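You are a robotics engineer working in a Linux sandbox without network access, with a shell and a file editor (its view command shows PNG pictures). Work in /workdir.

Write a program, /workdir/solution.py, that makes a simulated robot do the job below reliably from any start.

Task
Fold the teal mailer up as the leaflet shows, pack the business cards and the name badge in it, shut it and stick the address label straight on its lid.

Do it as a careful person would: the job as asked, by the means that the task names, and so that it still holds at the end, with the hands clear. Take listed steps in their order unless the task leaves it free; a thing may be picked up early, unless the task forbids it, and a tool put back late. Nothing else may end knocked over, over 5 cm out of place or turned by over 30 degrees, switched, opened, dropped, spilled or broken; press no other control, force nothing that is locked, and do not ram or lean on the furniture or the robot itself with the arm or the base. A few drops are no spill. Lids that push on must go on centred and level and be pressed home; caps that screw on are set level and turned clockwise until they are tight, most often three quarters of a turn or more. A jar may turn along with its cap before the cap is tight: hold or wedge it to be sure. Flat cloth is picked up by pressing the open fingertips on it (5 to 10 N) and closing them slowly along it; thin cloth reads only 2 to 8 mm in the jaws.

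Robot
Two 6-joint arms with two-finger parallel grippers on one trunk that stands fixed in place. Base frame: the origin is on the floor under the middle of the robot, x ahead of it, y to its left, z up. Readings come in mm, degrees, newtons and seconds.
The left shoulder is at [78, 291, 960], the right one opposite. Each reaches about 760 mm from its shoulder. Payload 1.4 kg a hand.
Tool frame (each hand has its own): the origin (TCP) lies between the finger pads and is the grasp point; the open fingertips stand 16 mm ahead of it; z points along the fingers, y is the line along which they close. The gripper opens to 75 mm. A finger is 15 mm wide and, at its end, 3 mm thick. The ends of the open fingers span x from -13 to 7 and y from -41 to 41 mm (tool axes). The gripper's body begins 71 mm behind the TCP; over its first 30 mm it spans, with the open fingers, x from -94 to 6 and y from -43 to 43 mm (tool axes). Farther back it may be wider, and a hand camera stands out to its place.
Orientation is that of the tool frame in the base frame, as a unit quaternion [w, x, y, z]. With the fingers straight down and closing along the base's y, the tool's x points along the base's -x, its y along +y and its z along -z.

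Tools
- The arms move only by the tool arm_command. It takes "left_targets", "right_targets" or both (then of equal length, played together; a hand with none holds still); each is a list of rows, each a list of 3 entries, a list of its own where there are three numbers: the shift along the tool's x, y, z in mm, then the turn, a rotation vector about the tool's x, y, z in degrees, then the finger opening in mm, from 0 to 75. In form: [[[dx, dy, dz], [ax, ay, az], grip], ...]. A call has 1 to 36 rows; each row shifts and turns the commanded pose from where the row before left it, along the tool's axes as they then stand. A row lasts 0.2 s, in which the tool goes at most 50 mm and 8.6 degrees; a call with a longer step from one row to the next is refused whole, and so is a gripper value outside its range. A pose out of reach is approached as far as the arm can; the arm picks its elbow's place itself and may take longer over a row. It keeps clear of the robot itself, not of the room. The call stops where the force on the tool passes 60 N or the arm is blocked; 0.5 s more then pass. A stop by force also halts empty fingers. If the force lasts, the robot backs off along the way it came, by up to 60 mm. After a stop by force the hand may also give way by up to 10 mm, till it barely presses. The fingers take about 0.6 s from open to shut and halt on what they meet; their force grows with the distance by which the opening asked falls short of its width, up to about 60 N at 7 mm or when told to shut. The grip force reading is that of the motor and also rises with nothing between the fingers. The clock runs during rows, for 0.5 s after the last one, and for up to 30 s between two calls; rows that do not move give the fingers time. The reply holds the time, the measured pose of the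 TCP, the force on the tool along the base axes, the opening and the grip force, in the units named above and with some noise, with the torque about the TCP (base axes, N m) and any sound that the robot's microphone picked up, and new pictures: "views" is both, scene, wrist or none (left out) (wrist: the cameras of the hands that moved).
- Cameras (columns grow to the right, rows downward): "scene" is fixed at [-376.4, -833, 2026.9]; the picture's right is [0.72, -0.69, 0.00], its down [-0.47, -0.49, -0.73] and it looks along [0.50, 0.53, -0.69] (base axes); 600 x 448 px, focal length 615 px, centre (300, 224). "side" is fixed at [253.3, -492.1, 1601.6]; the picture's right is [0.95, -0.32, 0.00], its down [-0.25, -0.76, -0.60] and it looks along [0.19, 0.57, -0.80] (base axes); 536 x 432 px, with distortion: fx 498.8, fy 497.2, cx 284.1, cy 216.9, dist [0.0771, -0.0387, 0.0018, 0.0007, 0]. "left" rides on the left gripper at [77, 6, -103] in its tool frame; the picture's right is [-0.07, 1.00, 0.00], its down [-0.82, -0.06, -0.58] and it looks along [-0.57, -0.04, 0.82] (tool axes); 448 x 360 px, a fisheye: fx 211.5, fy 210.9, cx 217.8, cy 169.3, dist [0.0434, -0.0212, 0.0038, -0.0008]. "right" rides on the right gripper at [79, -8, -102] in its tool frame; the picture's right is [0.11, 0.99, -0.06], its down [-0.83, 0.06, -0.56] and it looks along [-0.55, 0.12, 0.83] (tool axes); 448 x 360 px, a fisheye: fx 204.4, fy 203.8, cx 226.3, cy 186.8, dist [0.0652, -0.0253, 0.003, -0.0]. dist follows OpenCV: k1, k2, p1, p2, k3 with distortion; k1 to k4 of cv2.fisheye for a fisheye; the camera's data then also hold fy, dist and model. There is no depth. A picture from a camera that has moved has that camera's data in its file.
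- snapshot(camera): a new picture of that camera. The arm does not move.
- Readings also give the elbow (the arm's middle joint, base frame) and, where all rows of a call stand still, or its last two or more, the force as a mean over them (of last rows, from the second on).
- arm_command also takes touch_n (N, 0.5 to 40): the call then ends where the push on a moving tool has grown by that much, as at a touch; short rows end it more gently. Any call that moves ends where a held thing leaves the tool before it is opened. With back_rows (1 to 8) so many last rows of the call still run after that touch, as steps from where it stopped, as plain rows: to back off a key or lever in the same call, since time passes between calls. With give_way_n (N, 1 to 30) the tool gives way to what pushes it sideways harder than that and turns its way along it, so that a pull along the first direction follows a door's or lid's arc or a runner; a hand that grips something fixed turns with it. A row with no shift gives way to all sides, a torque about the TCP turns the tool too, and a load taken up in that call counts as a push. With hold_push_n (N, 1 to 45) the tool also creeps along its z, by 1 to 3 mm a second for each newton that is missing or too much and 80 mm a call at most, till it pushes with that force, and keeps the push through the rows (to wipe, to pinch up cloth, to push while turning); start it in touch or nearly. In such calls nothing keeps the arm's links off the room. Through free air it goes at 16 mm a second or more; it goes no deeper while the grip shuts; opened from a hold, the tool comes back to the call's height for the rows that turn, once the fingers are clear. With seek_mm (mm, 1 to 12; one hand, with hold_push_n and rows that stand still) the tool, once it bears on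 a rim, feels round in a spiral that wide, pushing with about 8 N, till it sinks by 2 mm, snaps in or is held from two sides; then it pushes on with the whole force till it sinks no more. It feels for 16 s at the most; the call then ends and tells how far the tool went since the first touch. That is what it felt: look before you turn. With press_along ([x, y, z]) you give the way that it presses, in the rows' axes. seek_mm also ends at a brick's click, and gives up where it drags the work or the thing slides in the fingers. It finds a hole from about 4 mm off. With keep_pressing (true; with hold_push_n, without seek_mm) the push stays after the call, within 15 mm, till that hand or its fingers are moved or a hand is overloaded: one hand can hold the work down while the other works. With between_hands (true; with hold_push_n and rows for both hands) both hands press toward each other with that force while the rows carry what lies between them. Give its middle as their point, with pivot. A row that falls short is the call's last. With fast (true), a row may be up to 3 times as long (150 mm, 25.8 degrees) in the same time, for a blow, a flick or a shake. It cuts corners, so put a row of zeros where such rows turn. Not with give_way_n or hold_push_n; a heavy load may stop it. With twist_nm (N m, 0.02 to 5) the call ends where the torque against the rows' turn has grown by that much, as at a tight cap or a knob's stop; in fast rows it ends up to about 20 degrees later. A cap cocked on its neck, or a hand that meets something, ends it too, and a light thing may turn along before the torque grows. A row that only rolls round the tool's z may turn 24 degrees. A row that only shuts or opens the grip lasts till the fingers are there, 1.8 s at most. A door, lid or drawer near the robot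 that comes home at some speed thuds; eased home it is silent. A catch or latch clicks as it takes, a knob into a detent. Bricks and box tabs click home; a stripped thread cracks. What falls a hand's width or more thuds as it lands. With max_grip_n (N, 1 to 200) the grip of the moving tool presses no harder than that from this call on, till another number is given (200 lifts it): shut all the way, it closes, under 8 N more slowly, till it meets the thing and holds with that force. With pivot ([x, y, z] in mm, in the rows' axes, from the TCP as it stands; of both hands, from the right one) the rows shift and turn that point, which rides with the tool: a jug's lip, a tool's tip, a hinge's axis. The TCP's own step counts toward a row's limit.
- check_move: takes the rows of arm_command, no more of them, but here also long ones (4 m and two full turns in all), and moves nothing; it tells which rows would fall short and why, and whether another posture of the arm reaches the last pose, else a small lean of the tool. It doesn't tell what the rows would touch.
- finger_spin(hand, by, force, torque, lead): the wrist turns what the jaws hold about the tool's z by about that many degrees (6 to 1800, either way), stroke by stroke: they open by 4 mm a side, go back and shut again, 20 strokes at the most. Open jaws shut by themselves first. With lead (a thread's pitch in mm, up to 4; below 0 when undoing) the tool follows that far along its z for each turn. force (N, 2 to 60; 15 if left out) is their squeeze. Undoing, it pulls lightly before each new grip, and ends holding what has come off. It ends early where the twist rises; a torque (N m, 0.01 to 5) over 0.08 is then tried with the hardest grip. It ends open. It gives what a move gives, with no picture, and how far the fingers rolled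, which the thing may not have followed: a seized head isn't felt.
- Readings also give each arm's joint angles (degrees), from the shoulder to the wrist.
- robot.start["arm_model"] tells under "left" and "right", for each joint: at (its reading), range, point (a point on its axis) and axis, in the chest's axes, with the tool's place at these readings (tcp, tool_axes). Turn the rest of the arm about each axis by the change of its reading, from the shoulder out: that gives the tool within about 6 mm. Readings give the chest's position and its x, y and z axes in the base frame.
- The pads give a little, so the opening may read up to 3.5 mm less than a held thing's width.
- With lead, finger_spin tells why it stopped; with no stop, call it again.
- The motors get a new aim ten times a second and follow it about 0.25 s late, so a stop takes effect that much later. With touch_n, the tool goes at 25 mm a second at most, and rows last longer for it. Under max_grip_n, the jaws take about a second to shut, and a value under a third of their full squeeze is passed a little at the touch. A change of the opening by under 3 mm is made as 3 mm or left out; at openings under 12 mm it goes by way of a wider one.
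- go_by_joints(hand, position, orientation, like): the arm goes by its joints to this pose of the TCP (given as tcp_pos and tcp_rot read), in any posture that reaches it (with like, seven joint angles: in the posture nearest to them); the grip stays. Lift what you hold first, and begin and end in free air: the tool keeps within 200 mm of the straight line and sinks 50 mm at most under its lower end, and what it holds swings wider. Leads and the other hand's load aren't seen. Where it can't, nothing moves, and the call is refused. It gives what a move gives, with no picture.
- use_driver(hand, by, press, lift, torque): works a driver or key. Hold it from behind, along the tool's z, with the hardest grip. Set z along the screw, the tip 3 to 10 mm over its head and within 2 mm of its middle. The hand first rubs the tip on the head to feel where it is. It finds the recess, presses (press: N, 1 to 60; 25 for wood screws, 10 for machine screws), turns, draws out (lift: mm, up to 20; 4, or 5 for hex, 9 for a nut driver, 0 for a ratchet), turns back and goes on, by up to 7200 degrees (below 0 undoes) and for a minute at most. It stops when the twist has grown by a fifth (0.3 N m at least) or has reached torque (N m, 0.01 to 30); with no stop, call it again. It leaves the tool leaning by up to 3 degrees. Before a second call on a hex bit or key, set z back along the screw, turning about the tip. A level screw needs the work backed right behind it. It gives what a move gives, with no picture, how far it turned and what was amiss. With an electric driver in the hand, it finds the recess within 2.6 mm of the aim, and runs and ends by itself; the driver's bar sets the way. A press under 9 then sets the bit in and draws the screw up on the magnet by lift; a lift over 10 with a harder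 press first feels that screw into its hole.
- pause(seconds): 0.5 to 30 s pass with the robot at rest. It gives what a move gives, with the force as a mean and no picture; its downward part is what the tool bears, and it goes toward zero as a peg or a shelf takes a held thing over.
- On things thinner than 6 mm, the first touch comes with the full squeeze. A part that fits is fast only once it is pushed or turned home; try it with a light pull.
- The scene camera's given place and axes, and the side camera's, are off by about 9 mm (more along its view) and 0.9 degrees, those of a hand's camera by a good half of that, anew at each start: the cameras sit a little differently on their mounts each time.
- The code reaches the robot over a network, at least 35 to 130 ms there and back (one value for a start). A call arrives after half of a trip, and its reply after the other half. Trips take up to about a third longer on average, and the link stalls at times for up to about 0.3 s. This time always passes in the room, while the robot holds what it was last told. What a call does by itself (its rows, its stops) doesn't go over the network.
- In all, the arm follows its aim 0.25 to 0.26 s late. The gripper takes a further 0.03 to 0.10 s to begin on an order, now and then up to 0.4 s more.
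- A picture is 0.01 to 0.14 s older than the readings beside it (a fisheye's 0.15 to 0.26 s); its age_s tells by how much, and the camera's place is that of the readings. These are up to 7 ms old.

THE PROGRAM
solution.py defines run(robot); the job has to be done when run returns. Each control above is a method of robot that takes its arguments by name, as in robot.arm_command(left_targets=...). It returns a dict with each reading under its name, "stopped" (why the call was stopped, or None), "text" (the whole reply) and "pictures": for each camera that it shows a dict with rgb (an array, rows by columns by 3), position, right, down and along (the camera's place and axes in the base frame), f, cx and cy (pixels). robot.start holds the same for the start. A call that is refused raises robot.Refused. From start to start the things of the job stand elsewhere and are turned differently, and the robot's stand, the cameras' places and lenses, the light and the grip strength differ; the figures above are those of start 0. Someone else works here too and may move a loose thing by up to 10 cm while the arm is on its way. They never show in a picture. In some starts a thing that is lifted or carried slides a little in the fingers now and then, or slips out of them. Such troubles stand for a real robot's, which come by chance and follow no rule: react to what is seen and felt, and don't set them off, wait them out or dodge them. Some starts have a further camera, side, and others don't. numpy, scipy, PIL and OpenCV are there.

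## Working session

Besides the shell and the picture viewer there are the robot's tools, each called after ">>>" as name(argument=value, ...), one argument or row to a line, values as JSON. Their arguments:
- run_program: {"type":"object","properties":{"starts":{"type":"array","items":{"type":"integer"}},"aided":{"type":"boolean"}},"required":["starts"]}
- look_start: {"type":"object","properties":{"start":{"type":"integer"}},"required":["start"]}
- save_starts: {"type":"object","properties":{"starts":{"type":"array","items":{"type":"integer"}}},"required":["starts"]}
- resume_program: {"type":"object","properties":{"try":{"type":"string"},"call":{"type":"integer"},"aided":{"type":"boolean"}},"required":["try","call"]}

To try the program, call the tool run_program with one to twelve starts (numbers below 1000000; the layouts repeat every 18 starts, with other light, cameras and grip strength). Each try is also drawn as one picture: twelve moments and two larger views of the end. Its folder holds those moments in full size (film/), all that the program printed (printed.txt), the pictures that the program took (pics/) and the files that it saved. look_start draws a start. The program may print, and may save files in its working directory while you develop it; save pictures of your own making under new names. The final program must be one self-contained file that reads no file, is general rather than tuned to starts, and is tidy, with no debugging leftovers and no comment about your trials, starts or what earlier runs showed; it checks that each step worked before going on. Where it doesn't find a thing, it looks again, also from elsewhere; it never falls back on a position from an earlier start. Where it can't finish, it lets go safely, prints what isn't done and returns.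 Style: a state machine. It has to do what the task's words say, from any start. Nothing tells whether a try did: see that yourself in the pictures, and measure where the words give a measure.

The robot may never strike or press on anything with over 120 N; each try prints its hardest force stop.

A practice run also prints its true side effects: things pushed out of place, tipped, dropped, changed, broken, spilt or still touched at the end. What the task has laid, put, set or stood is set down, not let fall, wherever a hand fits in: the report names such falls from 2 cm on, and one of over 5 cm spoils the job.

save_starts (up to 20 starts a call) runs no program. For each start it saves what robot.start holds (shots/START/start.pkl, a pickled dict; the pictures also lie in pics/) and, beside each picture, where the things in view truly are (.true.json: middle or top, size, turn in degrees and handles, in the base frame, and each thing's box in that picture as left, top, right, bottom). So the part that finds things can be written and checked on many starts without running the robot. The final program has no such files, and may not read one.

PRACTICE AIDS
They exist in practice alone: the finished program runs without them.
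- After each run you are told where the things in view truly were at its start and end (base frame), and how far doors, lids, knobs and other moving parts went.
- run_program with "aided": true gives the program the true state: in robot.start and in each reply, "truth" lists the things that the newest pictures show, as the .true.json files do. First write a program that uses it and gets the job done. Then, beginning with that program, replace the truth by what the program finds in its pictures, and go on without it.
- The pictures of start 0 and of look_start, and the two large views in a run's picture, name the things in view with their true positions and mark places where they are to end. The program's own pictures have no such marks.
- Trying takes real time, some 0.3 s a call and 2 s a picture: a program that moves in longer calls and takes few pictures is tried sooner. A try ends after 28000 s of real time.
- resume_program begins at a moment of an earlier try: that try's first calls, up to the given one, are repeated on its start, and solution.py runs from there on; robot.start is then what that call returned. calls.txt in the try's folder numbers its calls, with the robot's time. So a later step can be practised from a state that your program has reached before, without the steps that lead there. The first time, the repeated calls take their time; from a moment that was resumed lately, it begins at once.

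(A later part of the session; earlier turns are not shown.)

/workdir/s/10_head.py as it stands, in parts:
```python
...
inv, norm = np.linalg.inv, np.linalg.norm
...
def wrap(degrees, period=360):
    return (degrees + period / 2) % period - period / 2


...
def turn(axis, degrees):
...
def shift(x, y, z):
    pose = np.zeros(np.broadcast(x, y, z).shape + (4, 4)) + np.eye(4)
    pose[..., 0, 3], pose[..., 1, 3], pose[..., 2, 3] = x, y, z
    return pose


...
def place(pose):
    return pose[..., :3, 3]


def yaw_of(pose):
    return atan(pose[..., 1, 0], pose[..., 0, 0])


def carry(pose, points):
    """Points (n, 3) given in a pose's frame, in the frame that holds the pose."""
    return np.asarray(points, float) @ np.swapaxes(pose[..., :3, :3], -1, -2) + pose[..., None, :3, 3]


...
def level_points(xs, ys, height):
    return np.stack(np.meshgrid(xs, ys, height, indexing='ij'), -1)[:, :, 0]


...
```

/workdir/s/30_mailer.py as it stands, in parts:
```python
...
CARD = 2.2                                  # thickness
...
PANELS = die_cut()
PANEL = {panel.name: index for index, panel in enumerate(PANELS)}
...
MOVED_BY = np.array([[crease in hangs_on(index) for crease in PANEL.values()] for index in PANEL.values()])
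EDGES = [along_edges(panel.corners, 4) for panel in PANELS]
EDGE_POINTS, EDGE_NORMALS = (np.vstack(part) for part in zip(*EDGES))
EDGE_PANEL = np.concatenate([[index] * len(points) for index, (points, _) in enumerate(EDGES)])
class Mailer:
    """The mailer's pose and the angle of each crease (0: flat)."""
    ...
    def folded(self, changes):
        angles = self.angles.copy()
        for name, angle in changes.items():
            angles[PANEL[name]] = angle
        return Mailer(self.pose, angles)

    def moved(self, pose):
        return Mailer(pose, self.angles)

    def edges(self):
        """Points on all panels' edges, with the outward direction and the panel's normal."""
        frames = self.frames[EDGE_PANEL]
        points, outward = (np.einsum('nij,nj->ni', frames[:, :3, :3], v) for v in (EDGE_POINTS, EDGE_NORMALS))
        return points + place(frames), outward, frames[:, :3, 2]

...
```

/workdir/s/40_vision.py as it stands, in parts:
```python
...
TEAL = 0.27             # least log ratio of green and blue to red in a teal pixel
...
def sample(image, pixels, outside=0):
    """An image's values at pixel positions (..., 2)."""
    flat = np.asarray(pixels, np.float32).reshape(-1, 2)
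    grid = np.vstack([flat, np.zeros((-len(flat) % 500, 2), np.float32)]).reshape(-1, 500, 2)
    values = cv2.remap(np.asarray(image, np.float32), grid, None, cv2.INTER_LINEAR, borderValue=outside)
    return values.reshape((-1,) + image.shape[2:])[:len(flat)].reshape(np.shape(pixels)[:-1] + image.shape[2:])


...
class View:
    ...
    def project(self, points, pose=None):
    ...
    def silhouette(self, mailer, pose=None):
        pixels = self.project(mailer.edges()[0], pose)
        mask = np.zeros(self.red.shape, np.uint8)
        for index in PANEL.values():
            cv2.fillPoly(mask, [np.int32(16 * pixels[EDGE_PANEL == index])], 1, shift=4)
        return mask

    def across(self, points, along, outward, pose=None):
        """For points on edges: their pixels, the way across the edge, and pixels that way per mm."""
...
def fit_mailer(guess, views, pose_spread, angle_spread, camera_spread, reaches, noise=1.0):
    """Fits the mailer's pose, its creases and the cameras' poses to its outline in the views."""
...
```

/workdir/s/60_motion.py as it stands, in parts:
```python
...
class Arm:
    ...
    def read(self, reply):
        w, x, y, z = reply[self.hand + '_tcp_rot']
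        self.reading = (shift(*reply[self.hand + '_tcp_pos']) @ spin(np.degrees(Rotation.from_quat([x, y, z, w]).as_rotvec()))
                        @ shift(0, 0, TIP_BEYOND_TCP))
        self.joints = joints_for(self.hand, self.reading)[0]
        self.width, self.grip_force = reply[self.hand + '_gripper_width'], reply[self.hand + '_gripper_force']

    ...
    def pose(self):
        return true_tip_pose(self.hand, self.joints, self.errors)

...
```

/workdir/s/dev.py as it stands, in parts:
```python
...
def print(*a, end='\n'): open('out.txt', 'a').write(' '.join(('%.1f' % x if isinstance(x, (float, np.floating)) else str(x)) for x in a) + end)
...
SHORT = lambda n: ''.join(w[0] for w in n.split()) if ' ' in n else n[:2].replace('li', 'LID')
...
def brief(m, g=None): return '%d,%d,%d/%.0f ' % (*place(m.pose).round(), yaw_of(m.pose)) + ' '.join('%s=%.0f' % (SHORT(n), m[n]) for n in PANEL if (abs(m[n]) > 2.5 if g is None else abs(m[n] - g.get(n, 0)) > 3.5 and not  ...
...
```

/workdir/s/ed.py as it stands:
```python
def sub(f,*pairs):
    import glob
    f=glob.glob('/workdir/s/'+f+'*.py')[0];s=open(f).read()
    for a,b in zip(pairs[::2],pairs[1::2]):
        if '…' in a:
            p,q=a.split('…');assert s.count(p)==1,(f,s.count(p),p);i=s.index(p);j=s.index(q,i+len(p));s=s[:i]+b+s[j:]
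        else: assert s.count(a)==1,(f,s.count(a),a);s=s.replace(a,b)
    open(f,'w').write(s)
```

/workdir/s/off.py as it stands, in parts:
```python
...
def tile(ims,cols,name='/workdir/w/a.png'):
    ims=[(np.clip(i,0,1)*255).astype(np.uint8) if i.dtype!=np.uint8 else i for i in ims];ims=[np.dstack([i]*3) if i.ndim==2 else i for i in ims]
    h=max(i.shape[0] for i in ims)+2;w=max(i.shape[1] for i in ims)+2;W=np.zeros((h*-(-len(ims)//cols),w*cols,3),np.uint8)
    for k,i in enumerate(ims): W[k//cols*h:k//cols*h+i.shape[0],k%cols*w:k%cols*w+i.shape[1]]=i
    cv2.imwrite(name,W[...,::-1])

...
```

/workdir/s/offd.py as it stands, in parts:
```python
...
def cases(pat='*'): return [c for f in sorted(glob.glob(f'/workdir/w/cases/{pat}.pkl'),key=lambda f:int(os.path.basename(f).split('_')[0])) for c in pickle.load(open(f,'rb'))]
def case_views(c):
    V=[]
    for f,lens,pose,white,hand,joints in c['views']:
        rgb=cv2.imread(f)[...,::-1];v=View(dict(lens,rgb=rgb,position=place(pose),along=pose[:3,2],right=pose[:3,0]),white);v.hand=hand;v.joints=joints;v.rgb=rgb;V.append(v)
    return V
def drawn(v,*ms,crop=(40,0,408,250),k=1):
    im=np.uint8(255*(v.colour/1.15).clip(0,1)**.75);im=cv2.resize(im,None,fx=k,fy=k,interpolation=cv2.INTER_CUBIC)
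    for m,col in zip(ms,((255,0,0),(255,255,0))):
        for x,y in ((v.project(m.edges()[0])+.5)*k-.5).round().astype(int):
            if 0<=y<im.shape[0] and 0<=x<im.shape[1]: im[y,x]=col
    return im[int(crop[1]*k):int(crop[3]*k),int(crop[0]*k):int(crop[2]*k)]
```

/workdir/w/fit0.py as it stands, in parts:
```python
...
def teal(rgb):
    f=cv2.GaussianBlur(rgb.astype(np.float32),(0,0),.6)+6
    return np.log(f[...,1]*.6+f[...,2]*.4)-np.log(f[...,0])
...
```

```bash
cd /workdir/s && cat 70_moves.py 72_handling.py
```

```text
# ------------------------------------------------------------------- moves in the mailer's frame

Step = namedtuple('Step', 'hand ways routed width rest folds firm', defaults=(False, None, 0, {}, False))
Step.__doc__ = """Part of a script. routed: the first waypoint is reached on a planned way. width: the
opening that has to be read after it. rest: seconds to wait then. folds: the creases' new angles.
firm: the hand pushes on till it has really reached the last waypoint."""
ONE_WALL, DOUBLE_WALL = (0.4, 5.0), (3.0, 16.0)
SPRING = 0.6            # the part of a bend that stays in a crease
FIRST_PEAK = 118        # as far as a wrist can twist the front wall
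SET_TIME = 12           # how long a crease is held overbent


def tip(x, y, z, along, camera=(0, -1, 0)):
    """A fingertip pose, by its place, the way the fingers point and the side the camera is on."""
    return shift(x, y, z) @ facing(along, camera)


def down(newtons):
    return 0, 0, -newtons


def leaning(hand, x, y, z, lean):
    """A pose with the jaws closing along y and the hand leaning out to its own side."""
    return tip(x, y, z, (-SIDE[hand] * lean, 0, -1), (SIDE[hand], 0, 0))


def hold_down(hand, x, y, opening, force=(0, 0, -11)):
    """Steps that press the card to the bench, and that leave it."""
    high, low, on = (leaning(hand, SIDE[hand] * x, y, z, 0.8) for z in (70, 9, 1))
    return ([Step(hand, [Way(high, opening), Way(low, opening, speed=20), Way(on, opening), Way(on, opening, force)], True)],
            [Step(hand, [Way(on, opening), Way(high, opening, speed=20)])])


def pinch(hand, pose, opening=34, distance=60):
    return [Step(hand, [Way(pose @ shift(0, 0, -distance), opening), Way(pose, opening)] + [Way(pose)] * 4, True, ONE_WALL)]


def unpinch(hand, pose, opening=26, distance=60):
    return [Step(hand, [Way(pose)] + [Way(pose, opening)] * 3 + [Way(pose @ shift(0, 0, -distance), opening, speed=18)])]


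def on_front_wall(hand, angle):
    return shift(0, -HALF_DEPTH, 0) @ turn(X, 90 - angle) @ leaning(hand, SIDE[hand] * 52, 0, 32, 0.75)


def carry_script(hand, mailer, move):
    """Takes the mailer by its front wall and sets it down so much farther on."""
    hold, raised = on_front_wall(hand, mailer['front']), shift(0, 0, 5)
    return pinch(hand, hold) + [Step(hand, [Way(raised @ hold), Way(raised @ move @ hold)], width=ONE_WALL)] + unpinch(hand, move @ hold)


def first_fold_script(hand, mailer, tilt):
    """One open finger's flat lifts the jutting edge of the front wall; then the jaws shut on it and twist it on."""
    def at(angle, opening=0.0, push=0.0, out=0.0, above=0.0):
        edge = place(shift(SIDE[hand] * 36, -HALF_DEPTH - out, above) @ turn(X, -angle) @ shift(0, -WALL, 0))
        depth = np.interp(angle, (62, 78), (min(WIDE_OPEN * sin(tilt) - 4, 25), 24))
        slope = np.interp(angle + 2 * above, (0, 78, 180), (tilt, 12, -90))
        return Way(shift(*edge) @ turn(X, slope) @ leaning(hand, 0, opening / 2, -depth, 0.35), opening, (0, push, 0), 12 if out else 6)

    hold, leave = hold_down(OTHER[hand], 0, 40, 52, (0, -2.5, -22))
    start, rest = np.clip(mailer['front'], 0, 60), 66
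    lift = [at(a, np.interp(a, (20, 78), (WIDE_OPEN, 20)), np.interp(a, (12, 45, 78), (6, 3.5, 2.3))) for a in np.linspace(start, 78, 8)]
    return (hold + [Step(hand, [at(start, lift[0].grip, 0, 7, above) for above in (42, 20, 0)] + lift[:1] + lift
                         + [at(78, 10, 2)] * 2 + [at(78)] * 3, True, ONE_WALL)]
            + leave + [Step(OTHER[hand], [Way(leaning(OTHER[hand], -SIDE[hand] * 120, 0, 110, 0.8), 44, speed=24)]),
                       Step(hand, [at(angle) for angle in np.linspace(78, FIRST_PEAK, 5)], width=ONE_WALL, rest=SET_TIME),
                       Step(hand, [at(angle) for angle in np.linspace(FIRST_PEAK, 78, 4)], folds={'front': rest})] + unpinch(hand, at(78).pose))


def front_script(hand, mailer, peak):
    """A fingertip bends the front wall over, while the other hand holds the blank in line with it."""
    def at(angle, above=0.0):
        wall = shift(SIDE[hand] * 26, -HALF_DEPTH, above) @ turn(X, -angle)
        return Way(tip(*place(wall @ shift(0, -42, -4)), (-SIDE[hand] * 0.55, 0.3, -1), (SIDE[hand], 0, 0)), 0,
                   np.interp(angle, (75, 118, 150), (0, 2.6, 3.2)) * wall[:3, 2], 10)

    hold, leave = hold_down(OTHER[hand], 0, 75, 60, (0, -1.5, -22))
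    start = mailer['front'] - 28
    return hold + [Step(hand, [at(start, 55)] + [at(a) for a in np.linspace(start, peak, 10)], True, rest=SET_TIME, firm=True),
                   Step(hand, [at(a) for a in np.linspace(peak, 58, 6)] + [at(58, 50)], folds={'front': SPRING * peak})] + leave


def under_flap(hand, angle, x=60, above=0.0, radius=188):
    s, ahead = SIDE[hand], np.interp(angle, (60, 90), (0.45, 0.1))
    return tip(s * x, HALF_DEPTH + radius * cos(angle) + 8 * sin(min(angle, 90)), radius * sin(angle) - 20 * max(cos(angle), 0) + above,
               (-s * 0.7, ahead, -np.interp(angle, (8, 20, 28, 52), (0.6, 0.15, 0.25, 0.6))), (-s * ahead, -0.7, 0))


def lift_lid_steps(hand, mailer):
    """The other hand tips the blank up by its front wall, so that this one gets under the flap."""
    other, s = OTHER[hand], SIDE[hand]
    wall = on_front_wall(other, mailer['front'])
    tipped = shift(-s * 220, 0, 3) @ turn(Y, -s * 7.5) @ shift(s * 220, 0, 0) @ wall
    return (pinch(other, wall)
            + [Step(hand, [Way(under_flap(hand, 8, 122, 70))], True),
               Step(hand, [Way(under_flap(hand, 8, 122))]),
               Step(other, [Way(tipped, speed=9)], width=ONE_WALL),
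               Step(hand, [Way(under_flap(hand, 8)), Way(under_flap(hand, 20), speed=9)]),
               Step(other, [Way(wall, speed=9)])]
            + unpinch(other, wall))


def back_script(hand, mailer, peak=None):
    """A fingertip tips the lid forward; with a peak it then slides down to the back wall and bends that over."""
    def at(angle, radius=188, push=0.0, x=60):
        return Way(under_flap(hand, angle, x, 0, radius), 0, (0, -min(push, 0.8), -push), 20 - 2 * push)

    hold, leave = hold_down(OTHER[hand], 192, 0, 60, down(14))
    start = mailer['back'] + 0.7 * mailer['lid'] - 12
    lying = start < 9
    first = lift_lid_steps(hand, mailer) + hold if lying else hold + [Step(hand, [at(start, x=135)], True)]
    tipping = [at(a) for a in np.linspace(28 if lying else start, 104, 7)]
    away = [at(80), at(65), at(65, x=135)]
    if peak is None:
        return first + [Step(hand, tipping + away, folds={'back': 88})] + leave
    bending = [at(120, 188, 0.4), at(136, 188, 0.6), at(137, 125, 1.2), at(141, 88, 2.4), at(peak, 76, 4)]
    return first + [Step(hand, tipping + bending, rest=SET_TIME, firm=True),
                    Step(hand, [at(138, 85, 1.2), at(120, 110, 0.4), at(100, 150)] + away, folds={'back': SPRING * peak, 'lid': 5, 'front': 74})] + leave


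def ear_steps(hand, end, start, peak):
    """A fingertip sweeps an ear round its crease, low down where the card is stiffest."""
    s, k = SIDE[hand], {'front': -1, 'back': 1}[end]

    def at(angle, out=0.0, above=0.0):
        if end == 'front':
            along = -s * 0.8, np.interp(angle, (60, 132), (0.75, 0.35)), -1
        else:
            along = -s * np.interp(angle, (100, 130), (0.9, 0.45)), np.interp(angle, (30, 62, 100, 130), (0.1, 0.6, 0.8, 1.1)), -1
        radius = np.interp(angle, (100, 132), (38, 42))
        return Way(tip(s * (98.4 + radius * cos(angle) + out), k * (HALF_DEPTH - radius * sin(angle)), 12 + above, along), speed=10)

    first = start - 36
    return [Step(hand, [at(first, 60, 22), at(first, 35)] + [at(a) for a in np.linspace(first, peak, 8)], True, rest=SET_TIME),
            Step(hand, [at(a) for a in np.linspace(peak, 55, 4)] + [at(55, 60, 22)], folds={f'{hand} {end} ear': 90})]


def ears_script(hand, mailer, peaks):
    other = OTHER[hand]
    wall, upright = on_front_wall(other, mailer['front']), on_front_wall(other, 88)
    steps = pinch(other, wall) + [Step(other, [Way(upright, force=down(5))])]
    for end, peak in peaks.items():
        steps += ear_steps(hand, end, mailer[f'{hand} {end} ear'], peak)
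    return steps + unpinch(other, wall)


def astride_side(hand, x, z, lean):
    """A pose with the jaws closing across a side wall, leaning out by so many degrees."""
    return tip(SIDE[hand] * x, 0, z, (-SIDE[hand] * sin(lean), 0.4, -cos(lean)))


def side_script(hand, mailer):
    """Gets under a side panel, stands it up and rolls its inner half down over the ears."""
    other, s = OTHER[hand], SIDE[hand]
    wall, upright = on_front_wall(other, mailer['front']), on_front_wall(other, 89)

    def under(angle, out=0.0):
        return Way(astride_side(hand, 103 + out + radius * cos(angle), radius * sin(angle), np.interp(angle, (40, 75), (63, 50))))

    def fork(lean, opening, z):
        return [Way(astride_side(hand, 102 - opening / 2 * cos(lean), z + opening / 2 * sin(lean), lean), opening, speed=8)] * 3

    steps, start, radius = pinch(other, wall), 40, 95
    if mailer[f'{hand} outer'] < 35:
        edge, roll = (HALF_WIDTH, 19) if mailer[f'{other} outer'] > 45 else (220, 13)
        rolled = shift(-s * edge, 0, 0) @ turn(Y, -s * roll) @ shift(s * edge, 0, 0)
        steps += [Step(hand, [Way(astride_side(hand, 246, 64, 63))], True),
                  Step(other, [Way(upright), Way(rolled @ on_front_wall(other, 76), speed=7)], width=ONE_WALL),
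                  Step(hand, [under(start)])]
    else:
        start, radius = max(mailer[f'{hand} outer'] - 28, 20), 44
        steps += [Step(hand, [under(start, 45), under(start)], True)]
    return steps + [
        Step(other, [Way(upright, speed=6), Way(upright, force=down(9))], width=ONE_WALL),
        Step(hand, [under(a) for a in np.linspace(start, 90, 5)] + fork(50, 50, 45) + fork(25, 50, 45) + fork(5, 48, 40)
             + fork(0, 38, 28) + fork(0, 25, 29), folds={f'{hand} outer': 90, f'{hand} top': 87, f'{hand} inner': 93})
    ] + unpinch(other, upright) + [Step(other, [Way(leaning(other, -s * 170, -60, 120, 0.75), 26, speed=24)])]


def squeeze_step(hand, opening):
    pose = astride_side(hand, 98, 29, 2)
    return Step(hand, [Way(pose, opening, speed=8)] * 3 + [Way(pose)] * 5, width=DOUBLE_WALL)


def lever_steps(hand):
    """The jaws lean on the doubled side wall more and more, which shears its tabs into their slots."""
    return [Step(hand, [Way(astride_side(hand, 98 + 1.1 * lean, 29, -lean), 0, down(min(0.55 * lean, 15)), 8)])
            for lean in (13, 20, 26, 31, 35, 39, 43, 47)]


def leave_side(hand, opening):
    return [Step(hand, [Way(astride_side(hand, 98, 34, 0), opening), Way(shift(0, -22, 0) @ astride_side(hand, 98, 90, 0), opening, speed=18)])]


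def on_lid(hand, x, beyond, lean, lid=-3.0, twist=0.0):
    """A pinch on the raised lid, so far beyond the flap's crease."""
    crease = shift(SIDE[hand] * x, HALF_DEPTH + 1, WALL) @ turn(X, lid) @ shift(0, 0, LID_DEPTH)
    return crease @ turn(X, twist) @ leaning(hand, 0, 0, beyond, lean)


def wing_script(hand, mailer, peak):
    """One hand steadies the lid while the other's fingertip sweeps a wing round."""
    other, s = OTHER[hand], SIDE[hand]
    lid = mailer['back'] + mailer['lid'] - 90

    def at(angle, radius=36.0):
        heading = 17 + 0.4 * max(0, angle - 40)
        return Way(tip(s * (LID_HALF_WIDTH + radius * cos(angle)), 61 - radius * sin(angle), 120,
                       (-s * cos(heading), sin(heading), -0.4)), speed=10)

    first = mailer[f'{hand} wing'] - 45
    clear, hold = on_lid(other, 120, 36, 1.2, lid), on_lid(other, 55, -14, 1.2, lid)
    return [Step(other, [Way(clear, 45), Way(hold, 45)] + [Way(hold)] * 4 + [Way(on_lid(other, 55, -14, 1.2), force=down(3))], True, ONE_WALL),
            Step(hand, [Way(shift(s * 55, 0, 0) @ at(first, 42).pose), at(first, 42)] + [at(a) for a in np.linspace(first + 20, peak, 9)],
                 True, rest=SET_TIME),
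            Step(hand, [at(150), at(120, 42), at(85, 50), at(60, 90)], folds={f'{hand} wing': 97}),
            Step(other, [Way(hold)] + [Way(hold, 45)] * 3 + [Way(clear, 45, speed=18)])]


def flap_script(hand, mailer, peak):
    """One hand pinches the tuck flap and twists it forward, while the other holds the box."""
    def at(twist, lid=mailer['back'] + mailer['lid'] - 90):
        return on_lid(hand, 20, 18, 1.0, lid, twist)

    other, start, rest = OTHER[hand], mailer['flap'], SPRING * peak
    wall = on_front_wall(other, 90)
    bend = [Way(at(twist, np.interp(twist, (0, 60, 110), (-3, -14, -24))), 0, (0, 0.6, -2), 8) for twist in np.linspace(start, peak, 5)]
    return (pinch(other, wall) + [Step(other, [Way(wall, force=down(9))])] + pinch(hand, at(start), 45, 85)
            + [Step(hand, bend, width=ONE_WALL, rest=SET_TIME, folds={'flap': rest, 'lid': 0})]
            + unpinch(hand, at(rest, 0), 20, 75) + unpinch(other, wall))


def shut_script(hand, mailer):
    """One finger behind the lid and one on the flap steer both down, while the other hand backs the box."""
    hinge = shift(-SIDE[hand] * 20, HALF_DEPTH, WALL)

    def by_flap(lid, flap, radius, tilt, opening, above=0.0):
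        near = place(hinge @ turn(X, lid) @ shift(0, 0, LID_DEPTH) @ turn(X, flap) @ shift(0, 2, radius))
        force = np.interp(lid - start, (5, 30), (0, 1)) * np.array([0, 0.9, -1.8])
        return Way(shift(*near + above * UP) @ turn(X, tilt) @ leaning(hand, 0, opening / 2, 0, 0.3), opening, force, 7)

    def on_top(push, above=0.0):
        return Way(leaning(hand, place(hinge)[X], -36, WALL + above, 0.3), 62, down(push), 7 + above / 6)

    def behind(x, gap, z, push=0.0):
        return Way(tip(-s * x, HALF_DEPTH + 7 + gap, z, (s * 0.9, -0.1, -1)), 0, down(push))

    other, s, start = OTHER[hand], SIDE[hand], mailer['back'] + mailer['lid'] - 90
    stages = [(2, 112, 38, 5, 42), (20, 115, 38, 15, 38), (45, 115, 38, 25, 39), (58, 115, 38, 30, 41),
              (70, 114, 33, 26, 44), (76, 110, 24, 15, 48), (83, 102, 11, 6, 53)][np.searchsorted((12, 35), start):]
    approach = [by_flap(start, mailer['flap'], 38, stages[0][3], 46 + start / 2, above) for above in (35, 0)]
    return [Step(other, [behind(150, 30, 50), behind(35, 14, 10), behind(35, 2, 6), behind(35, 2, 0), behind(35, 2, 0, 6)], True),
            Step(hand, approach + [by_flap(*stage) for stage in stages[:1] * 2 + stages], True),
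            Step(hand, [on_top(3), on_top(8)], rest=SET_TIME),
            Step(hand, [on_top(0), on_top(0, 70)], folds={'lid': 88, 'flap': 92}),
            Step(other, [behind(35, 2, 0), behind(35, 14, 12), behind(150, 30, 50)])]


def press_steps(hand, x, y, push, z=WALL + 2):
    high, on = (leaning(hand, x, y, z + above, 0.6) for above in (40, 0))
    return [Step(hand, [Way(high), Way(on), Way(on, force=down(push)), Way(on), Way(high, speed=20)], True)]


# ----------------------------------------------------------------------- moves in a thing's frame

def on_item(item, half_turn, tilt):
    """A grip across an item's width, with the hand leaning back along its length."""
    return turn(Z, half_turn) @ shift(2, 0, 3 + 7 * abs(sin(tilt)) - item.size[Z]) @ turn(Y, 180 - tilt)


def pick_script(hand, item, hold):
    width = item.size[Y]
    wide, near = min(width + 22, WIDE_OPEN), width + 5
    return [Step(hand, [Way(shift(0, 0, 45) @ hold, wide)], True),
            Step(hand, [Way(hold, wide, speed=10)] * 2 + [Way(hold, near)] * 2),
            Step(hand, [Way(hold)] * 6 + [Way(shift(0, 0, 45) @ hold)], width=(width - 6, width + 5))]


def put_script(hand, item, hold, depth, seat=np.eye(4)):
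    """Brings an item in along its length, so much above its seat, and sets it down."""
    def at(x, z, back=0.0):
        return seat @ shift(x, 0, z) @ hold @ shift(0, 0, -back)

    width = item.size[Y]
    loose = min(width + 14, WIDE_OPEN)
    return [Step(hand, [Way(at(-24, depth + 8))], True, (width - 6, width + 5)),
            Step(hand, [Way(at(-3, depth), speed=8), Way(at(-3, depth / 2), speed=8), Way(at(0, 2.5), speed=8), Way(at(0, 2.5))]),
            Step(hand, [Way(at(0, 2.5), loose)] * 4 + [Way(at(0, depth - 15, 25), loose)])]


def seat_in_mailer(item):
    """Where an item's top belongs: against the back wall, clear of where the wings and the flap come down."""
    return shift({CARDS: 34, BADGE: -38}[item.name], HALF_DEPTH - item.size[X] / 2, item.size[Z] + CARD / 2) @ turn(Z, 90)


def rake_script(hand, item, heading, tilt, roll):
    """The shut fingers bear on an item's far edge and draw it nearer."""
    far = min(item.size[X] / max(abs(cos(heading)), 0.01), item.size[Y] / max(abs(sin(heading)), 0.01)) / 2 + 8

    def at(x, z, tilt):
        return turn(Z, heading) @ shift(far + x, 0, z) @ turn(Y, 180 - tilt) @ turn(Z, roll)

    after = max(tilt - 15, 15)
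    return [Step(hand, [Way(at(-10, 35, tilt))], True),
            Step(hand, [Way(at(0, 5, tilt)), Way(at(0, -7, tilt), force=down(1.5)), Way(at(-105, -8, after), force=down(1.5), speed=9),
                        Way(at(-100, -6, after)), Way(at(-100, 40, after))])]


def on_label(x, z, swing, pitch, side, back=0.0):
    """Jaws round the label's free end; with a swing they come from aside and take a corner."""
    corner = -16 * np.clip(swing / 30, -1, 1)
    return shift(x, corner, z) @ turn(Z, swing) @ tip(-back, 0, 0, (cos(pitch), 0, -sin(pitch)), (0, side, 0))


def peel_script(hand, swing, pitch, side):
    def at(x, z, back=0.0, pitch=pitch):
        return on_label(x, z, swing, pitch, side, back)

    return [Step(hand, [Way(at(-27, 14, 38), 26)], True),
            Step(hand, [Way(at(-27, 2, 24), 24), Way(at(-27, 0), 24, speed=8), Way(at(-27, 0), 24)]),
            Step(hand, [Way(at(-27, 0), 12)] + [Way(at(-27, 0))] * 4
                 + [Way(at(-25, 10), speed=5), Way(at(-21, 25), speed=5), Way(at(-17, 45), speed=5), Way(at(-20, 85), speed=8)])]


def lay_script(hand, swing, side):
    """Rolls the label down from its far end; the other hand pins it while the jaws draw off."""
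    def at(x, z, pitch, back=0.0):
        return on_label(x, z, swing, pitch, side, back)

    return ([Step(hand, [Way(at(-19, 75, 30))], True)],
            [Step(hand, [Way(at(-19, 50, 30), speed=8)] + [Way(at(*stage), speed=5) for stage in ((-19, 36, 30), (-24, 20, 25), (-28, 6, 22))])],
            [Step(hand, [Way(at(-28, 9, 22), 12)] * 4 + [Way(at(-28, 9, 22, 30), 12, speed=5), Way(at(-28, 35, 22, 70), 12)])])
```

```bash
cd /workdir/s && cat > /tmp/v.py <<'E'
exec(open('offd.py').read())
C=cases();print(len(C),Counter((c['state'],tuple(SHORT(u) for u in c['unsure'])[:3]) for c in C))
print(Counter(c['id'].split('_')[1] for c in C))
c=[c for c in C if c['id']=='77_5_317'][0];V=case_views(c);print(brief(Mailer(*c['truth'])))
ims=[]
for v in V:
    ims.append(drawn(v,k=1.5,crop=(60,0,390,200)))
    t=cv2.resize(v.tealness,None,fx=1.5,fy=1.5,interpolation=cv2.INTER_CUBIC)[:300,90:585]/1.3;ims.append(t)
tile(ims,2)
E
python3 /tmp/v.py
```

```text
304 Counter({('lay_out_blank', ()): 49, ('lift_lid', ('ba', 'fr')): 28, ('fold_sides', ('fl', 'fr', 'ba')): 26, ('lay_out_blank', ('fl', 'fr', 'ba')): 22, ('fold_front', ('fr',)): 19, ('lay_out_blank', ('fr',)): 16, ('fold_ears', ()): 14, ('pack', ()): 13, ('fold_sides', ('ro', 'rt', 'ri')): 12, ('shut', ('LID',)): 12, ('fold_sides', ()): 11, ('fold_ears', ('lbe', 'lfe')): 10, ('fold_ears', ('rbe', 'rfe')): 10, ('fold_sides', ('ba',)): 10, ('fold_sides', ('lo', 'lt', 'li')): 7, ('fold_back', ('ba', 'fr')): 6, ('fold_flap', ('fl',)): 6, ('lift_lid', ('fl', 'fr', 'ba')): 6, ('fold_back', ('ba', 'LID', 'fr')): 5, ('lift_lid', ()): 4, ('fold_back', ()): 4, ('shut', ('LID', 'fl')): 3, ('fold_wings', ('lw',)): 2, ('fold_wings', ('rw',)): 2, ('shut', ()): 2, ('fold_front', ()): 2, ('pack', ('fl', 'fr', 'ba')): 1, ('shut', ('fl',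 'fr', 'ba')): 1, ('stick_label', ()): 1})
Counter({'5': 86, '16': 62, '13': 50, '10': 49, '12': 34, '4': 23})
407,3,756/-81 fr=76 ba=83 LID=5 lfe=90 lbe=93 rfe=87 rbe=92 rw=-6
```

View /workdir/w/a.png

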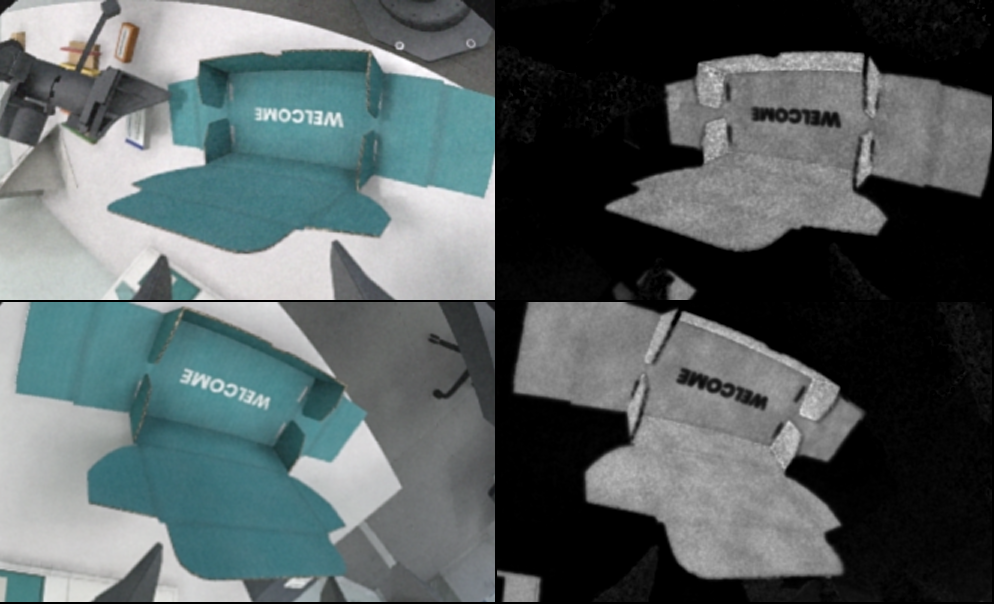

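```bash
cd /workdir/s && cat > /tmp/e.py <<'E'
from ed import sub
sub('30','''EDGE_PANEL = np.concatenate([[index] * len(points) for index, (points, _) in enumerate(EDGES)])
''','''EDGE_PANEL = np.concatenate([[index] * len(points) for index, (points, _) in enumerate(EDGES)])
ALL_PANELS = np.arange(len(PANELS))
MAP_REACH = 280


def panel_map():
    """Which panel lies at each half millimetre of the flat blank (-1: none)."""
    panels = np.full((4 * MAP_REACH + 1, 4 * MAP_REACH + 1), -1, np.int8)
    for index, panel in enumerate(PANELS):
        cv2.fillPoly(panels, [np.int32(np.round(2 * np.add(panel.corners, MAP_REACH)))], index)
    return panels


PANEL_MAP = panel_map()


def panel_at(points):
    cells = np.int32(2 * (np.clip(points[..., :2], -MAP_REACH, MAP_REACH) + MAP_REACH) + 0.5)
    return PANEL_MAP[cells[..., Y], cells[..., X]]


EDGE_IS_CUT = panel_at(EDGE_POINTS + 1.2 * EDGE_NORMALS) < 0
''','''    def blocks(self):
''','''    def depths(self, eye, rays, panels=ALL_PANELS):
        """For each of these panels, at which multiple of each ray from the eye it is met (inf: not at all)."""
        local = inv(self.frames[panels])
        eyes, rays = carry(local, [eye]), rays @ np.swapaxes(local[:, :3, :3], 1, 2)
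        depths = -eyes[..., Z] / (rays[..., Z] + 1e-12)
        met = panel_at(eyes + depths[..., None] * rays) == panels[:, None]
        return np.where(met & (depths > 0), depths, np.inf)

    def blocks(self):
''')
E
PYTHONPATH=. python3 /tmp/e.py; cat > /tmp/v.py <<'E'
exec(open('offd.py').read())
C=cases();done=Counter()
for c in C:
    s=c['id'].split('_')[1];m=Mailer(*c['truth'])
    if done[s]>=2 or m['left back ear']<70 or m['right back ear']<70 or len(c['views'])<2 or m['lid']>30: continue
    done[s]+=1
    for v in case_views(c):
        g=np.arange(-1.3,1.3,0.008);rays=level_points(g,g,1).reshape(-1,3)@v.pose[:3,:3].T;px=v.project(place(v.pose)+rays)
        ok=sample(v.teal,px)>.99;rays,px=rays[ok],px[ok];D=m.depths(place(v.pose),rays);L=np.where(np.isinf(D.min(0)),-1,D.argmin(0));b=np.log(sample(v.colour[...,1:].mean(-1),px))
        f=np.median(b[L==0]);print(c['id'],v.hand[0],'%.2f'%f,' '.join('%s:%d±%d'%(SHORT(n),100*(np.median(b[L==k])-f),148*np.median(abs(b[L==k]-np.median(b[L==k])))) for n,k in PANEL.items() if (L==k).sum()>120 and 'top' not in n))
E
python3 /tmp/v.py
```

```text
56_4_372 l -0.90 fl:0±17 fr:-58±11 ba:-3±19 LID:8±7 fl:9±8 lfe:-26±4 lbe:-23±7 lw:8±2 lo:11±7 rfe:-52±24 rbe:-23±11 rw:11±2 ro:6±18 ri:25±6
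56_4_372 r -0.61 fl:0±14 ba:-4±16 LID:6±4 fl:6±4 lfe:-81±16 lbe:-80±17 lw:3±3 lo:8±15 li:18±4 rfe:-46±6 rw:0±3 ro:6±8 ri:10±5
56_4_390 l -0.92 fl:0±18 fr:-58±10 ba:0±18 LID:9±6 fl:12±6 lfe:-22±7 lbe:-18±5 lw:10±2 lo:-11±6 rfe:-61±34 rbe:-22±11 rw:13±2 ro:12±18 ri:27±5
56_4_390 r -0.61 fl:0±15 ba:-2±16 LID:8±3 fl:8±3 lfe:-83±19 lbe:-81±18 lw:6±2 lo:2±18 li:14±6 rfe:-41±5 rw:1±2 ro:9±7 ri:12±4
63_12_307 l -0.53 fl:0±15 ba:-26±11 LID:-21±2 fl:-21±2 lfe:-46±5 lw:-36±1 lo:12±5 li:16±1 rfe:-74±20 rbe:-68±15 ro:0±25 ri:13±9
63_12_307 r -0.75 fl:0±15 ba:-28±15 LID:-24±7 fl:-21±7 lfe:-68±18 lbe:-67±17 lw:-33±3 lo:5±14 li:15±1 rfe:-47±7 rw:-32±3 ro:2±8 ri:5±3
63_12_333 l -0.83 fl:0±26 fr:-86±13 ba:-24±11 LID:-20±4 fl:-18±4 lfe:-32±9 lbe:-36±9 lw:-28±2 lo:26±6 li:31±1 ri:-80±21
63_12_333 r -0.93 fl:0±20 fr:-27±5 ba:-37±20 LID:-21±3 fl:-21±4 lfe:-63±19 lbe:-64±17 lw:-30±3 lo:22±8 li:26±2 rw:-17±3 ro:-23±4
70_16_314 l -0.76 fl:0±16 fr:-51±8 ba:-15±14 LID:-2±3 fl:0±2 lfe:-20±5 lbe:-13±6 lw:-5±4 lo:15±7 li:17±1 rfe:-45±32 rbe:-25±15 ro:6±15 ri:13±10
70_16_314 r -0.74 fl:0±15 ba:-17±14 LID:-6±5 fl:-6±6 lfe:-63±16 lbe:-67±12 lw:-1±3 lo:15±12 li:21±2 rfe:-40±2 rw:-6±2 ro:3±7 ri:15±2
70_16_341 l -0.83 fl:0±20 fr:-55±10 ba:-15±12 LID:-1±4 fl:0±3 lfe:-9±7 lbe:-4±6 lw:3±4 lo:26±7 li:28±2 rfe:-43±28 rbe:-32±13 ro:-53±20 ri:-19±8
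70_16_341 r -0.84 fl:0±15 ba:-21±14 LID:-5±6 fl:-5±3 lfe:-61±13 lbe:-70±15 lw:2±3 lo:25±9 li:28±1 rw:5±4 ri:-3±3
74_13_415 l -0.87 fl:0±17 fr:-59±8 ba:8±12 LID:18±2 fl:18±2 lfe:-6±6 lbe:-9±3 lw:19±2 lo:28±5 li:32±1 rfe:-51±32 rbe:-24±12 ro:8±20 ri:22±7
74_13_415 r -0.87 fl:0±15 ba:14±14 LID:26±2 fl:26±2 lfe:-63±17 lbe:-58±16 lw:26±3 lo:27±13 li:37±1 rfe:-26±4 rw:17±2 ro:24±10 ri:41±2
74_13_434 l -0.94 fl:0±16 fr:-70±11 ba:6±8 LID:11±3 lfe:-1±6 lbe:-6±6 lo:30±6 li:34±2 rfe:-47±24 rbe:-28±16 ro:4±17 ri:17±7
74_13_434 r -0.94 fl:0±18 ba:5±14 LID:19±2 fl:19±3 lfe:-68±19 lbe:-70±20 lo:22±17 li:36±1 rfe:-31±5 rw:9±2 ro:22±10 ri:39±3
74_10_382 l -0.98 fl:0±21 fr:-61±8 ba:9±13 LID:16±3 fl:15±2 lbe:-3±4 lw:19±2 rfe:-52±36 rbe:-10±13 rw:11±5 ro:15±18 ri:31±4
74_10_382 r -0.74 fl:0±17 ba:10±10 LID:14±4 fl:13±5 lfe:-90±23 lbe:-90±19 lo:8±17 li:17±4 rfe:-34±9 ro:16±10 ri:28±3
74_10_397 l -0.82 fl:0±17 fr:-58±8 ba:10±16 LID:17±2 fl:17±2 lfe:-24±7 lbe:-14±4 lw:19±1 lo:22±4 li:24±1 rfe:-58±29 rbe:-30±14 rw:0±8 ro:9±14 ri:22±8
74_10_397 r -0.55 fl:0±14 ba:10±15 LID:11±2 fl:12±2 lfe:-84±19 lbe:-74±17 lw:16±4 lo:20±8 li:22±3 rfe:-41±5 rbe:-40±8 ro:7±7 ri:16±4
76_5_331 l -0.71 fl:0±14 fr:-72±9 ba:-3±21 LID:4±16 fl:11±9 lbe:-47±6 lw:-7±5 rfe:-107±35 rbe:-51±10 rw:19±2 ro:12±14 ri:20±8
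76_5_331 r -0.71 fl:0±16 ba:0±16 LID:12±7 fl:9±6 lfe:-79±24 lbe:-90±19 lw:-15±5 lo:-11±14 li:0±6 rfe:-48±7 rw:8±5 ro:13±10 ri:16±6
76_5_345 l -0.73 fl:0±14 ba:-14±17 LID:-1±4 fl:-3±4 lfe:-47±10 lbe:-46±6 lw:-17±3 lo:9±7 li:14±3 rfe:-100±54 rbe:-60±12 rw:-1±3 ro:-3±28 ri:22±4
76_5_345 r -0.74 fl:0±15 ba:-19±18 LID:-5±7 fl:-4±8 lfe:-72±18 lbe:-85±16 lw:-21±2 lo:-5±24 li:14±6 rfe:-44±8 rw:-12±2 ro:9±8 ri:10±2
```

```bash
cd /workdir/s && cat > /tmp/e.py <<'E'
from ed import sub
sub('40','''        self.teal = self.tealness > TEAL
        self.not_teal = (self.tealness < 0.15) & (self.red > 0.45)
''','''        self.teal = self.tealness > TEAL
        self.not_teal = (self.tealness < 0.15) & (self.red > 0.45)
        self.relief = np.log(np.maximum(self.colour[..., 1:].mean(-1) - self.red, 0) + 0.04)
''','''    def outline_misses(''','''    def edge_support(self, mailer, panels, pose):
        """How clearly the unhidden cut edges of these panels show, also against the mailer itself."""
        points, outward, faces = (part[EDGE_IS_CUT & panels[EDGE_PANEL]] for part in mailer.edges(place(pose)))
        along = np.cross(faces, outward)
        pixels, normals, _ = self.across(points, along, outward, pose)
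        stretch = self.project(points + along * 1.4, pose) - pixels
        spots = pixels + stretch * np.reshape([-1, 0, 1], (3, 1, 1))
        steps = (sample(self.relief, spots + normals, np.nan) - sample(self.relief, spots - normals, np.nan)).mean(0)
        unhidden = mailer.depths(place(pose), points - place(pose)).min(0) > 0.99
        return np.nansum((np.minimum(np.abs(steps), 0.45) - 0.2) * norm(stretch, axis=1) * unhidden)

    def outline_misses(''','''        points, outward, faces = mailer.edges()
        points = points + faces * np.sign(((place(pose) - points) * faces).sum(1))[:, None] * CARD / 2
''','''        points, outward, faces = mailer.edges(place(pose))
''','''def find_blank(''','''def seek_crease(mailer, name, expected, views, cameras):
    """The mailer with one crease at the angle that suits the pictures best."""
    def score(angle):
        trial = mailer.folded({name: angle})
        return sum(cv2.sumElems(evidence * view.silhouette(trial, camera))[0]
                   + 40 * view.edge_support(trial, MOVED_BY[:, PANEL[name]], camera)
                   for view, evidence, camera in zip(views, evidences, cameras)) - abs(angle - expected)

    evidences = [view.evidence() for view in views]
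    rough = max(np.r_[mailer[name], -24:124:3], key=score)
    return mailer.folded({name: max(rough + np.arange(-2, 3), key=score)})


def seek_pose(mailer, views, random):
    """The mailer, shifted and turned on the bench to where most of it falls on teal."""
    points, moves = mailer.moved(np.eye(4)).edges()[0][::6], np.zeros((1, 3))
    evidences = [cv2.GaussianBlur(view.evidence(), (0, 0), 2) for view in views]
    for spread in (70, 30, 14, 7, 3):
        moves = random.choice(moves, 3000) + random.normal(0, [spread, spread, spread / 3], (3000, 3))
        poses = shift(moves[:, 0], moves[:, 1], 0) @ mailer.pose @ turn(Z, moves[:, 2])
        scores = sum(sample(evidence, view.project(carry(poses, points))).sum(1) for view, evidence in zip(views, evidences))
        moves = moves[np.argsort(-scores)[:30]]
    return mailer.moved(poses[scores.argmax()])


def mismatch(fit, views):
    """The share of the fitted mailer's area on which it and the pictures disagree."""
    wrong = area = 0
    for view, camera in zip(views, fit.cameras):
        mask = view.silhouette(fit.mailer, camera) > 0
        patches, _ = ndimage.label(ndimage.binary_fill_holes(ndimage.binary_opening(view.teal)))
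        seen = np.isin(patches, patches[mask & (patches > 0)])
        wrong += ndimage.binary_opening((seen & ~mask) | (mask & ~seen & view.not_teal), iterations=2).sum()
        area += (mask & seen).sum()
    return (wrong + 100) / (area + 100)


def refit_mailer(guess, views, unsure):
    """Fits a mailer that stands about where it is guessed, and whose unsure creases may have any angle."""
    def fitted(mailer, slack, reaches):
        return fit_mailer(mailer, views, [slack, slack, 0.5, 0.3, 0.3, slack / 2], 4, [1] * 3 + [0.25] * 3, reaches)

    fit = fitted(guess, 12, (16, 12, 8, 5, 3))
    for reaches in ((12, 8, 5, 3), (5, 3, 3)):
        mailer = fit.mailer
        for name in sorted(unsure, key=PANEL.get):
            mailer = seek_crease(mailer, name, guess[name], views, fit.cameras)
        fit = fitted(mailer.moved(shift(*place(mailer.pose)[:2], place(guess.pose)[Z]) @ turn(Z, yaw_of(mailer.pose))), 6, reaches)
    return fit


def find_blank(''')
sub('30','''    def edges(self):
        """Points on all panels' edges, with the outward direction and the panel's normal."""
        frames = self.frames[EDGE_PANEL]
        points, outward = (np.einsum('nij,nj->ni', frames[:, :3, :3], v) for v in (EDGE_POINTS, EDGE_NORMALS))
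        return points + place(frames), outward, frames[:, :3, 2]
''','''    def edges(self, eye=None):
        """Points on all panels' edges (on the face that an eye sees), the outward direction and the normal."""
        frames = self.frames[EDGE_PANEL]
        points, outward = (np.einsum('nij,nj->ni', frames[:, :3, :3], v) for v in (EDGE_POINTS, EDGE_NORMALS))
        points, faces = points + place(frames), frames[:, :3, 2]
        if eye is not None:
            points += faces * np.sign(((eye - points) * faces).sum(1))[:, None] * CARD / 2
        return points, outward, faces
''')
E
PYTHONPATH=. python3 /tmp/e.py; cat > tk.py <<'E'
# tk.py pattern stride offset: runs the tracker on saved cases
import sys;exec(open('offd.py').read())
C=cases(sys.argv[1])[int(sys.argv[3])::int(sys.argv[2])];R=[];t0=time.time()
for c in C:
    if c['truth'] is None: continue
    V=case_views(c);g,t=Mailer(*c['guess']),Mailer(*c['truth']);u=[n for n in c['unsure'] if n!='floor']
    f=refit_mailer(g,V,u);mm=mismatch(f,V);k=''
    if mm>0.06:
        f2=refit_mailer(seek_pose(g,V,np.random.default_rng(0)),V,set(u)|{'front','back','lid'});m2=mismatch(f2,V);k='*%.2f>%.2f'%(mm,m2)
        if m2<mm: f,mm=f2,m2
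    m=f.mailer;e=np.r_[place(m.pose-t.pose)[:2],wrap(yaw_of(m.pose)-yaw_of(t.pose))];R.append((c['id'],e,m.angles-t.angles,mm,(m.pose,m.angles)))
    bad=['%s %d>%d/%d'%(SHORT(n),g[n],m[n],t[n]) for n in PANEL if abs(m[n]-t[n])>(7 if 'top' not in n and 'inner' not in n else 999)]
    if bad or norm(e[:2])>4 or abs(e[2])>1.5 or mm>.06: print(c['id'],c['state'][-5:],len(u),e.round(1),'%.2f'%mm,k,*bad)
E=np.array([r[1] for r in R]);print(len(R),'pose p50/p90',np.percentile(abs(E),(50,90),axis=0).ravel(),'mm',np.percentile([r[3] for r in R],(50,90)),'t',round((time.time()-t0)/len(R),1))
print(*['%s %.0f'%(SHORT(n),v) for n,v in zip(PANEL,np.percentile(abs(np.array([r[2] for r in R])),90,axis=0))])
pickle.dump(R,open(f'/tmp/tk{sys.argv[3]}.pkl','wb'))
E
export OMP_NUM_THREADS=1 OPENBLAS_NUM_THREADS=1; (python3 tk.py '7*' 2 0 > /tmp/o0 &  python3 tk.py '7*' 2 1 > /tmp/o1; wait); cat /tmp/o0 /tmp/o1 | cut -c1-190
```

```text
70_16_286 _ears 2 [-1.4 -0.5 -0.1] 0.02  lfe 90>0/86 lbe 90>82/91
70_16_359 sides 16 [-0.7  0.3  0. ] 0.01  lfe 85>4/85 rbe 86>25/86
70_16_391 sides 16 [-1.5 -0.8 -0.2] 0.01  lfe 85>5/85
70_16_424 sides 16 [-0.3 -1.4 -0.1] 0.02  lfe 85>2/85 rbe 86>24/86
72_16_378 sides 3 [-1.2  0.6 -0. ] 0.00  ro 90>60/51
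74_13_308 t_lid 2 [ 0.   1.3 -0. ] 0.02  ro 0>-7/0
74_13_507 sides 16 [ 0.6  1.  -0.1] 0.01  lfe 91>3/91
74_16_544 sides 0 [-1.1  0.6  0.2] 0.03  lo 76>80/68 rfe 89>80/89
74_10_336 _ears 2 [-1.3 -0.8 -0.3] 0.00  lfe 90>0/76
74_10_397 _ears 2 [-1.7  1.5 -0.1] 0.01  rfe 92>0/86
74_10_442 sides 16 [  2.4 -29.7   0.5] 0.17 *0.17>0.46 ba 86>48/63 LID 19>26/15 fl 1>9/1 lfe 99>2/98 lbe 97>37/97 lo 0>9/0 rfe 86>85/92 rbe 99>76/84 rw 67>97/68 ro 90>80/51
74_10_489 sides 16 [-1.9  1.8 -0.1] 0.00 *0.25>0.00 lfe 98>-1/98
74_10_524 sides 16 [-3.2 -0.8  0.4] 0.01 *0.46>0.01 rfe 92>18/92 rbe 99>40/98
74_10_555 sides 1 [-2.3  0.3 -0.2] 0.02  rw 60>59/22
74_10_590 sides 16 [-1.4 -0.1 -0.4] 0.01 *0.27>0.01 lfe 98>90/98 rfe 92>14/92 rbe 98>26/98
74_5_257 front 1 [-0.1 -0.3 -0.1] 0.01  fl 1>-17/1
76_5_193 front 1 [0.3 0.6 0. ] 0.00  rfe 0>0/-13
76_5_230 _back 3 [ 49.6 -25.1   1.4] 0.23 *0.23>0.33 fr 86>20/86 ba 91>75/39 rbe 0>-10/0 ro 0>-7/0
76_5_452 sides 16 [-1.6 -0.6 -0.1] 0.01 *0.14>0.01 lfe 87>7/87
77_5_232 _back 3 [ 72.7 -27.8  13.4] 0.26 *0.26>0.33 fr 86>18/86 ba 91>82/52 lw 0>-5/1 rbe 0>7/0 rw -6>-14/-6
79_5_505 _flap 1 [ 3.7  1.7 -0.1] 0.01 *0.97>0.01 ba 89>98/90 LID 2>12/23
85 pose p50/p90 [0.6 0.7 0.1 1.7 1.8 0.4] mm [0. 0.] t 1.2
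fl 0 fr 2 ba 2 LID 2 fl 1 lfe 49 lbe 3 lw 2 lo 5 lt 4 li 4 rfe 5 rbe 6 rw 2 ro 5 rt 21 ri 20
70_16_374 sides 16 [-0.   0.2 -0.2] 0.00  lfe 85>2/85
70_16_407 sides 16 [-1.4 -1.1 -0.3] 0.02  lfe 85>4/85 rfe 92>5/91
74_13_356 front 1 [-4.3  0.9 -0.1] 0.00  lfe 0>9/-1 lo 0>8/0 ro 0>10/0
74_13_415 _ears 2 [-0.5  2.3  0. ] 0.00  rfe 90>0/90
74_13_634 sides 16 [-0.2 -1.2  0.3] 0.00  fl 1>8/1
74_16_425 sides 16 [-0.3  0.9 -0. ] 0.00 *0.10>0.00 lfe 85>3/85
74_16_461 sides 16 [-3.2 15.7 -0.1] 0.08 *0.12>0.08 lfe 86>6/87 lbe 88>119/93 lo 90>65/51 rfe 89>46/89 rbe 89>55/89 ro 89>78/89
74_16_497 sides 16 [ 0.5  2.3 -0. ] 0.01  rfe 89>61/89 rbe 89>67/89
74_16_568 sides 16 [ 2.   1.5 -0. ] 0.01  lbe 93>57/93 rfe 89>69/89 rbe 89>64/89
74_16_604 sides 16 [ 0.7  1.1 -0.3] 0.00  rbe 89>64/89
74_10_315 _ears 0 [-1.4  2.3 -0.3] 0.00  rfe -1>7/-1
74_10_353 _ears 2 [-1.4 -0.6 -0.2] 0.00  lfe 90>-1/99
74_10_382 _ears 2 [-2.2  1.8 -0. ] 0.06  rfe 90>0/92 rw 0>0/60
74_10_500 sides 16 [-1.9  2.1 -0.2] 0.01  rfe 92>19/92
74_5_244 front 1 [-0.5  1.3 -0. ] 0.00  rfe 0>7/0
74_5_325 front 1 [-2.5  1.6 -0.1] 0.00  rfe 0>8/0
76_5_213 t_lid 2 [-12.2  -1.3  -0.1] 0.04  ba 40>-2/32
76_5_277 _back 3 [ 33.3 -14.2  10.7] 0.24 *0.24>0.28 fr 85>10/86 ba 99>95/82 LID 0>-10/0 lw 1>-7/1
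76_5_303 _ears 2 [-0.7 -1.1  0. ] 0.01  lbe 90>87/95
76_5_384 sides 3 [ 59.3  -3.2 105.2] 0.18 *1.25>0.18 fr 87>5/80 ba 82>-25/74 LID 1>-8/0 ro 90>-14/52
79_5_515 _flap 1 [-0.5  0.6  0.5] 0.10 *3.63>0.10 LID 23>14/22 fl 62>13/0
85 pose p50/p90 [0.7 0.9 0.1 2.  2.2 0.3] mm [0. 0.] t 1.2
fl 0 fr 2 ba 2 LID 3 fl 1 lfe 3 lbe 4 lw 3 lo 4 lt 5 li 5 rfe 8 rbe 4 rw 2 ro 5 rt 11 ri 6
```

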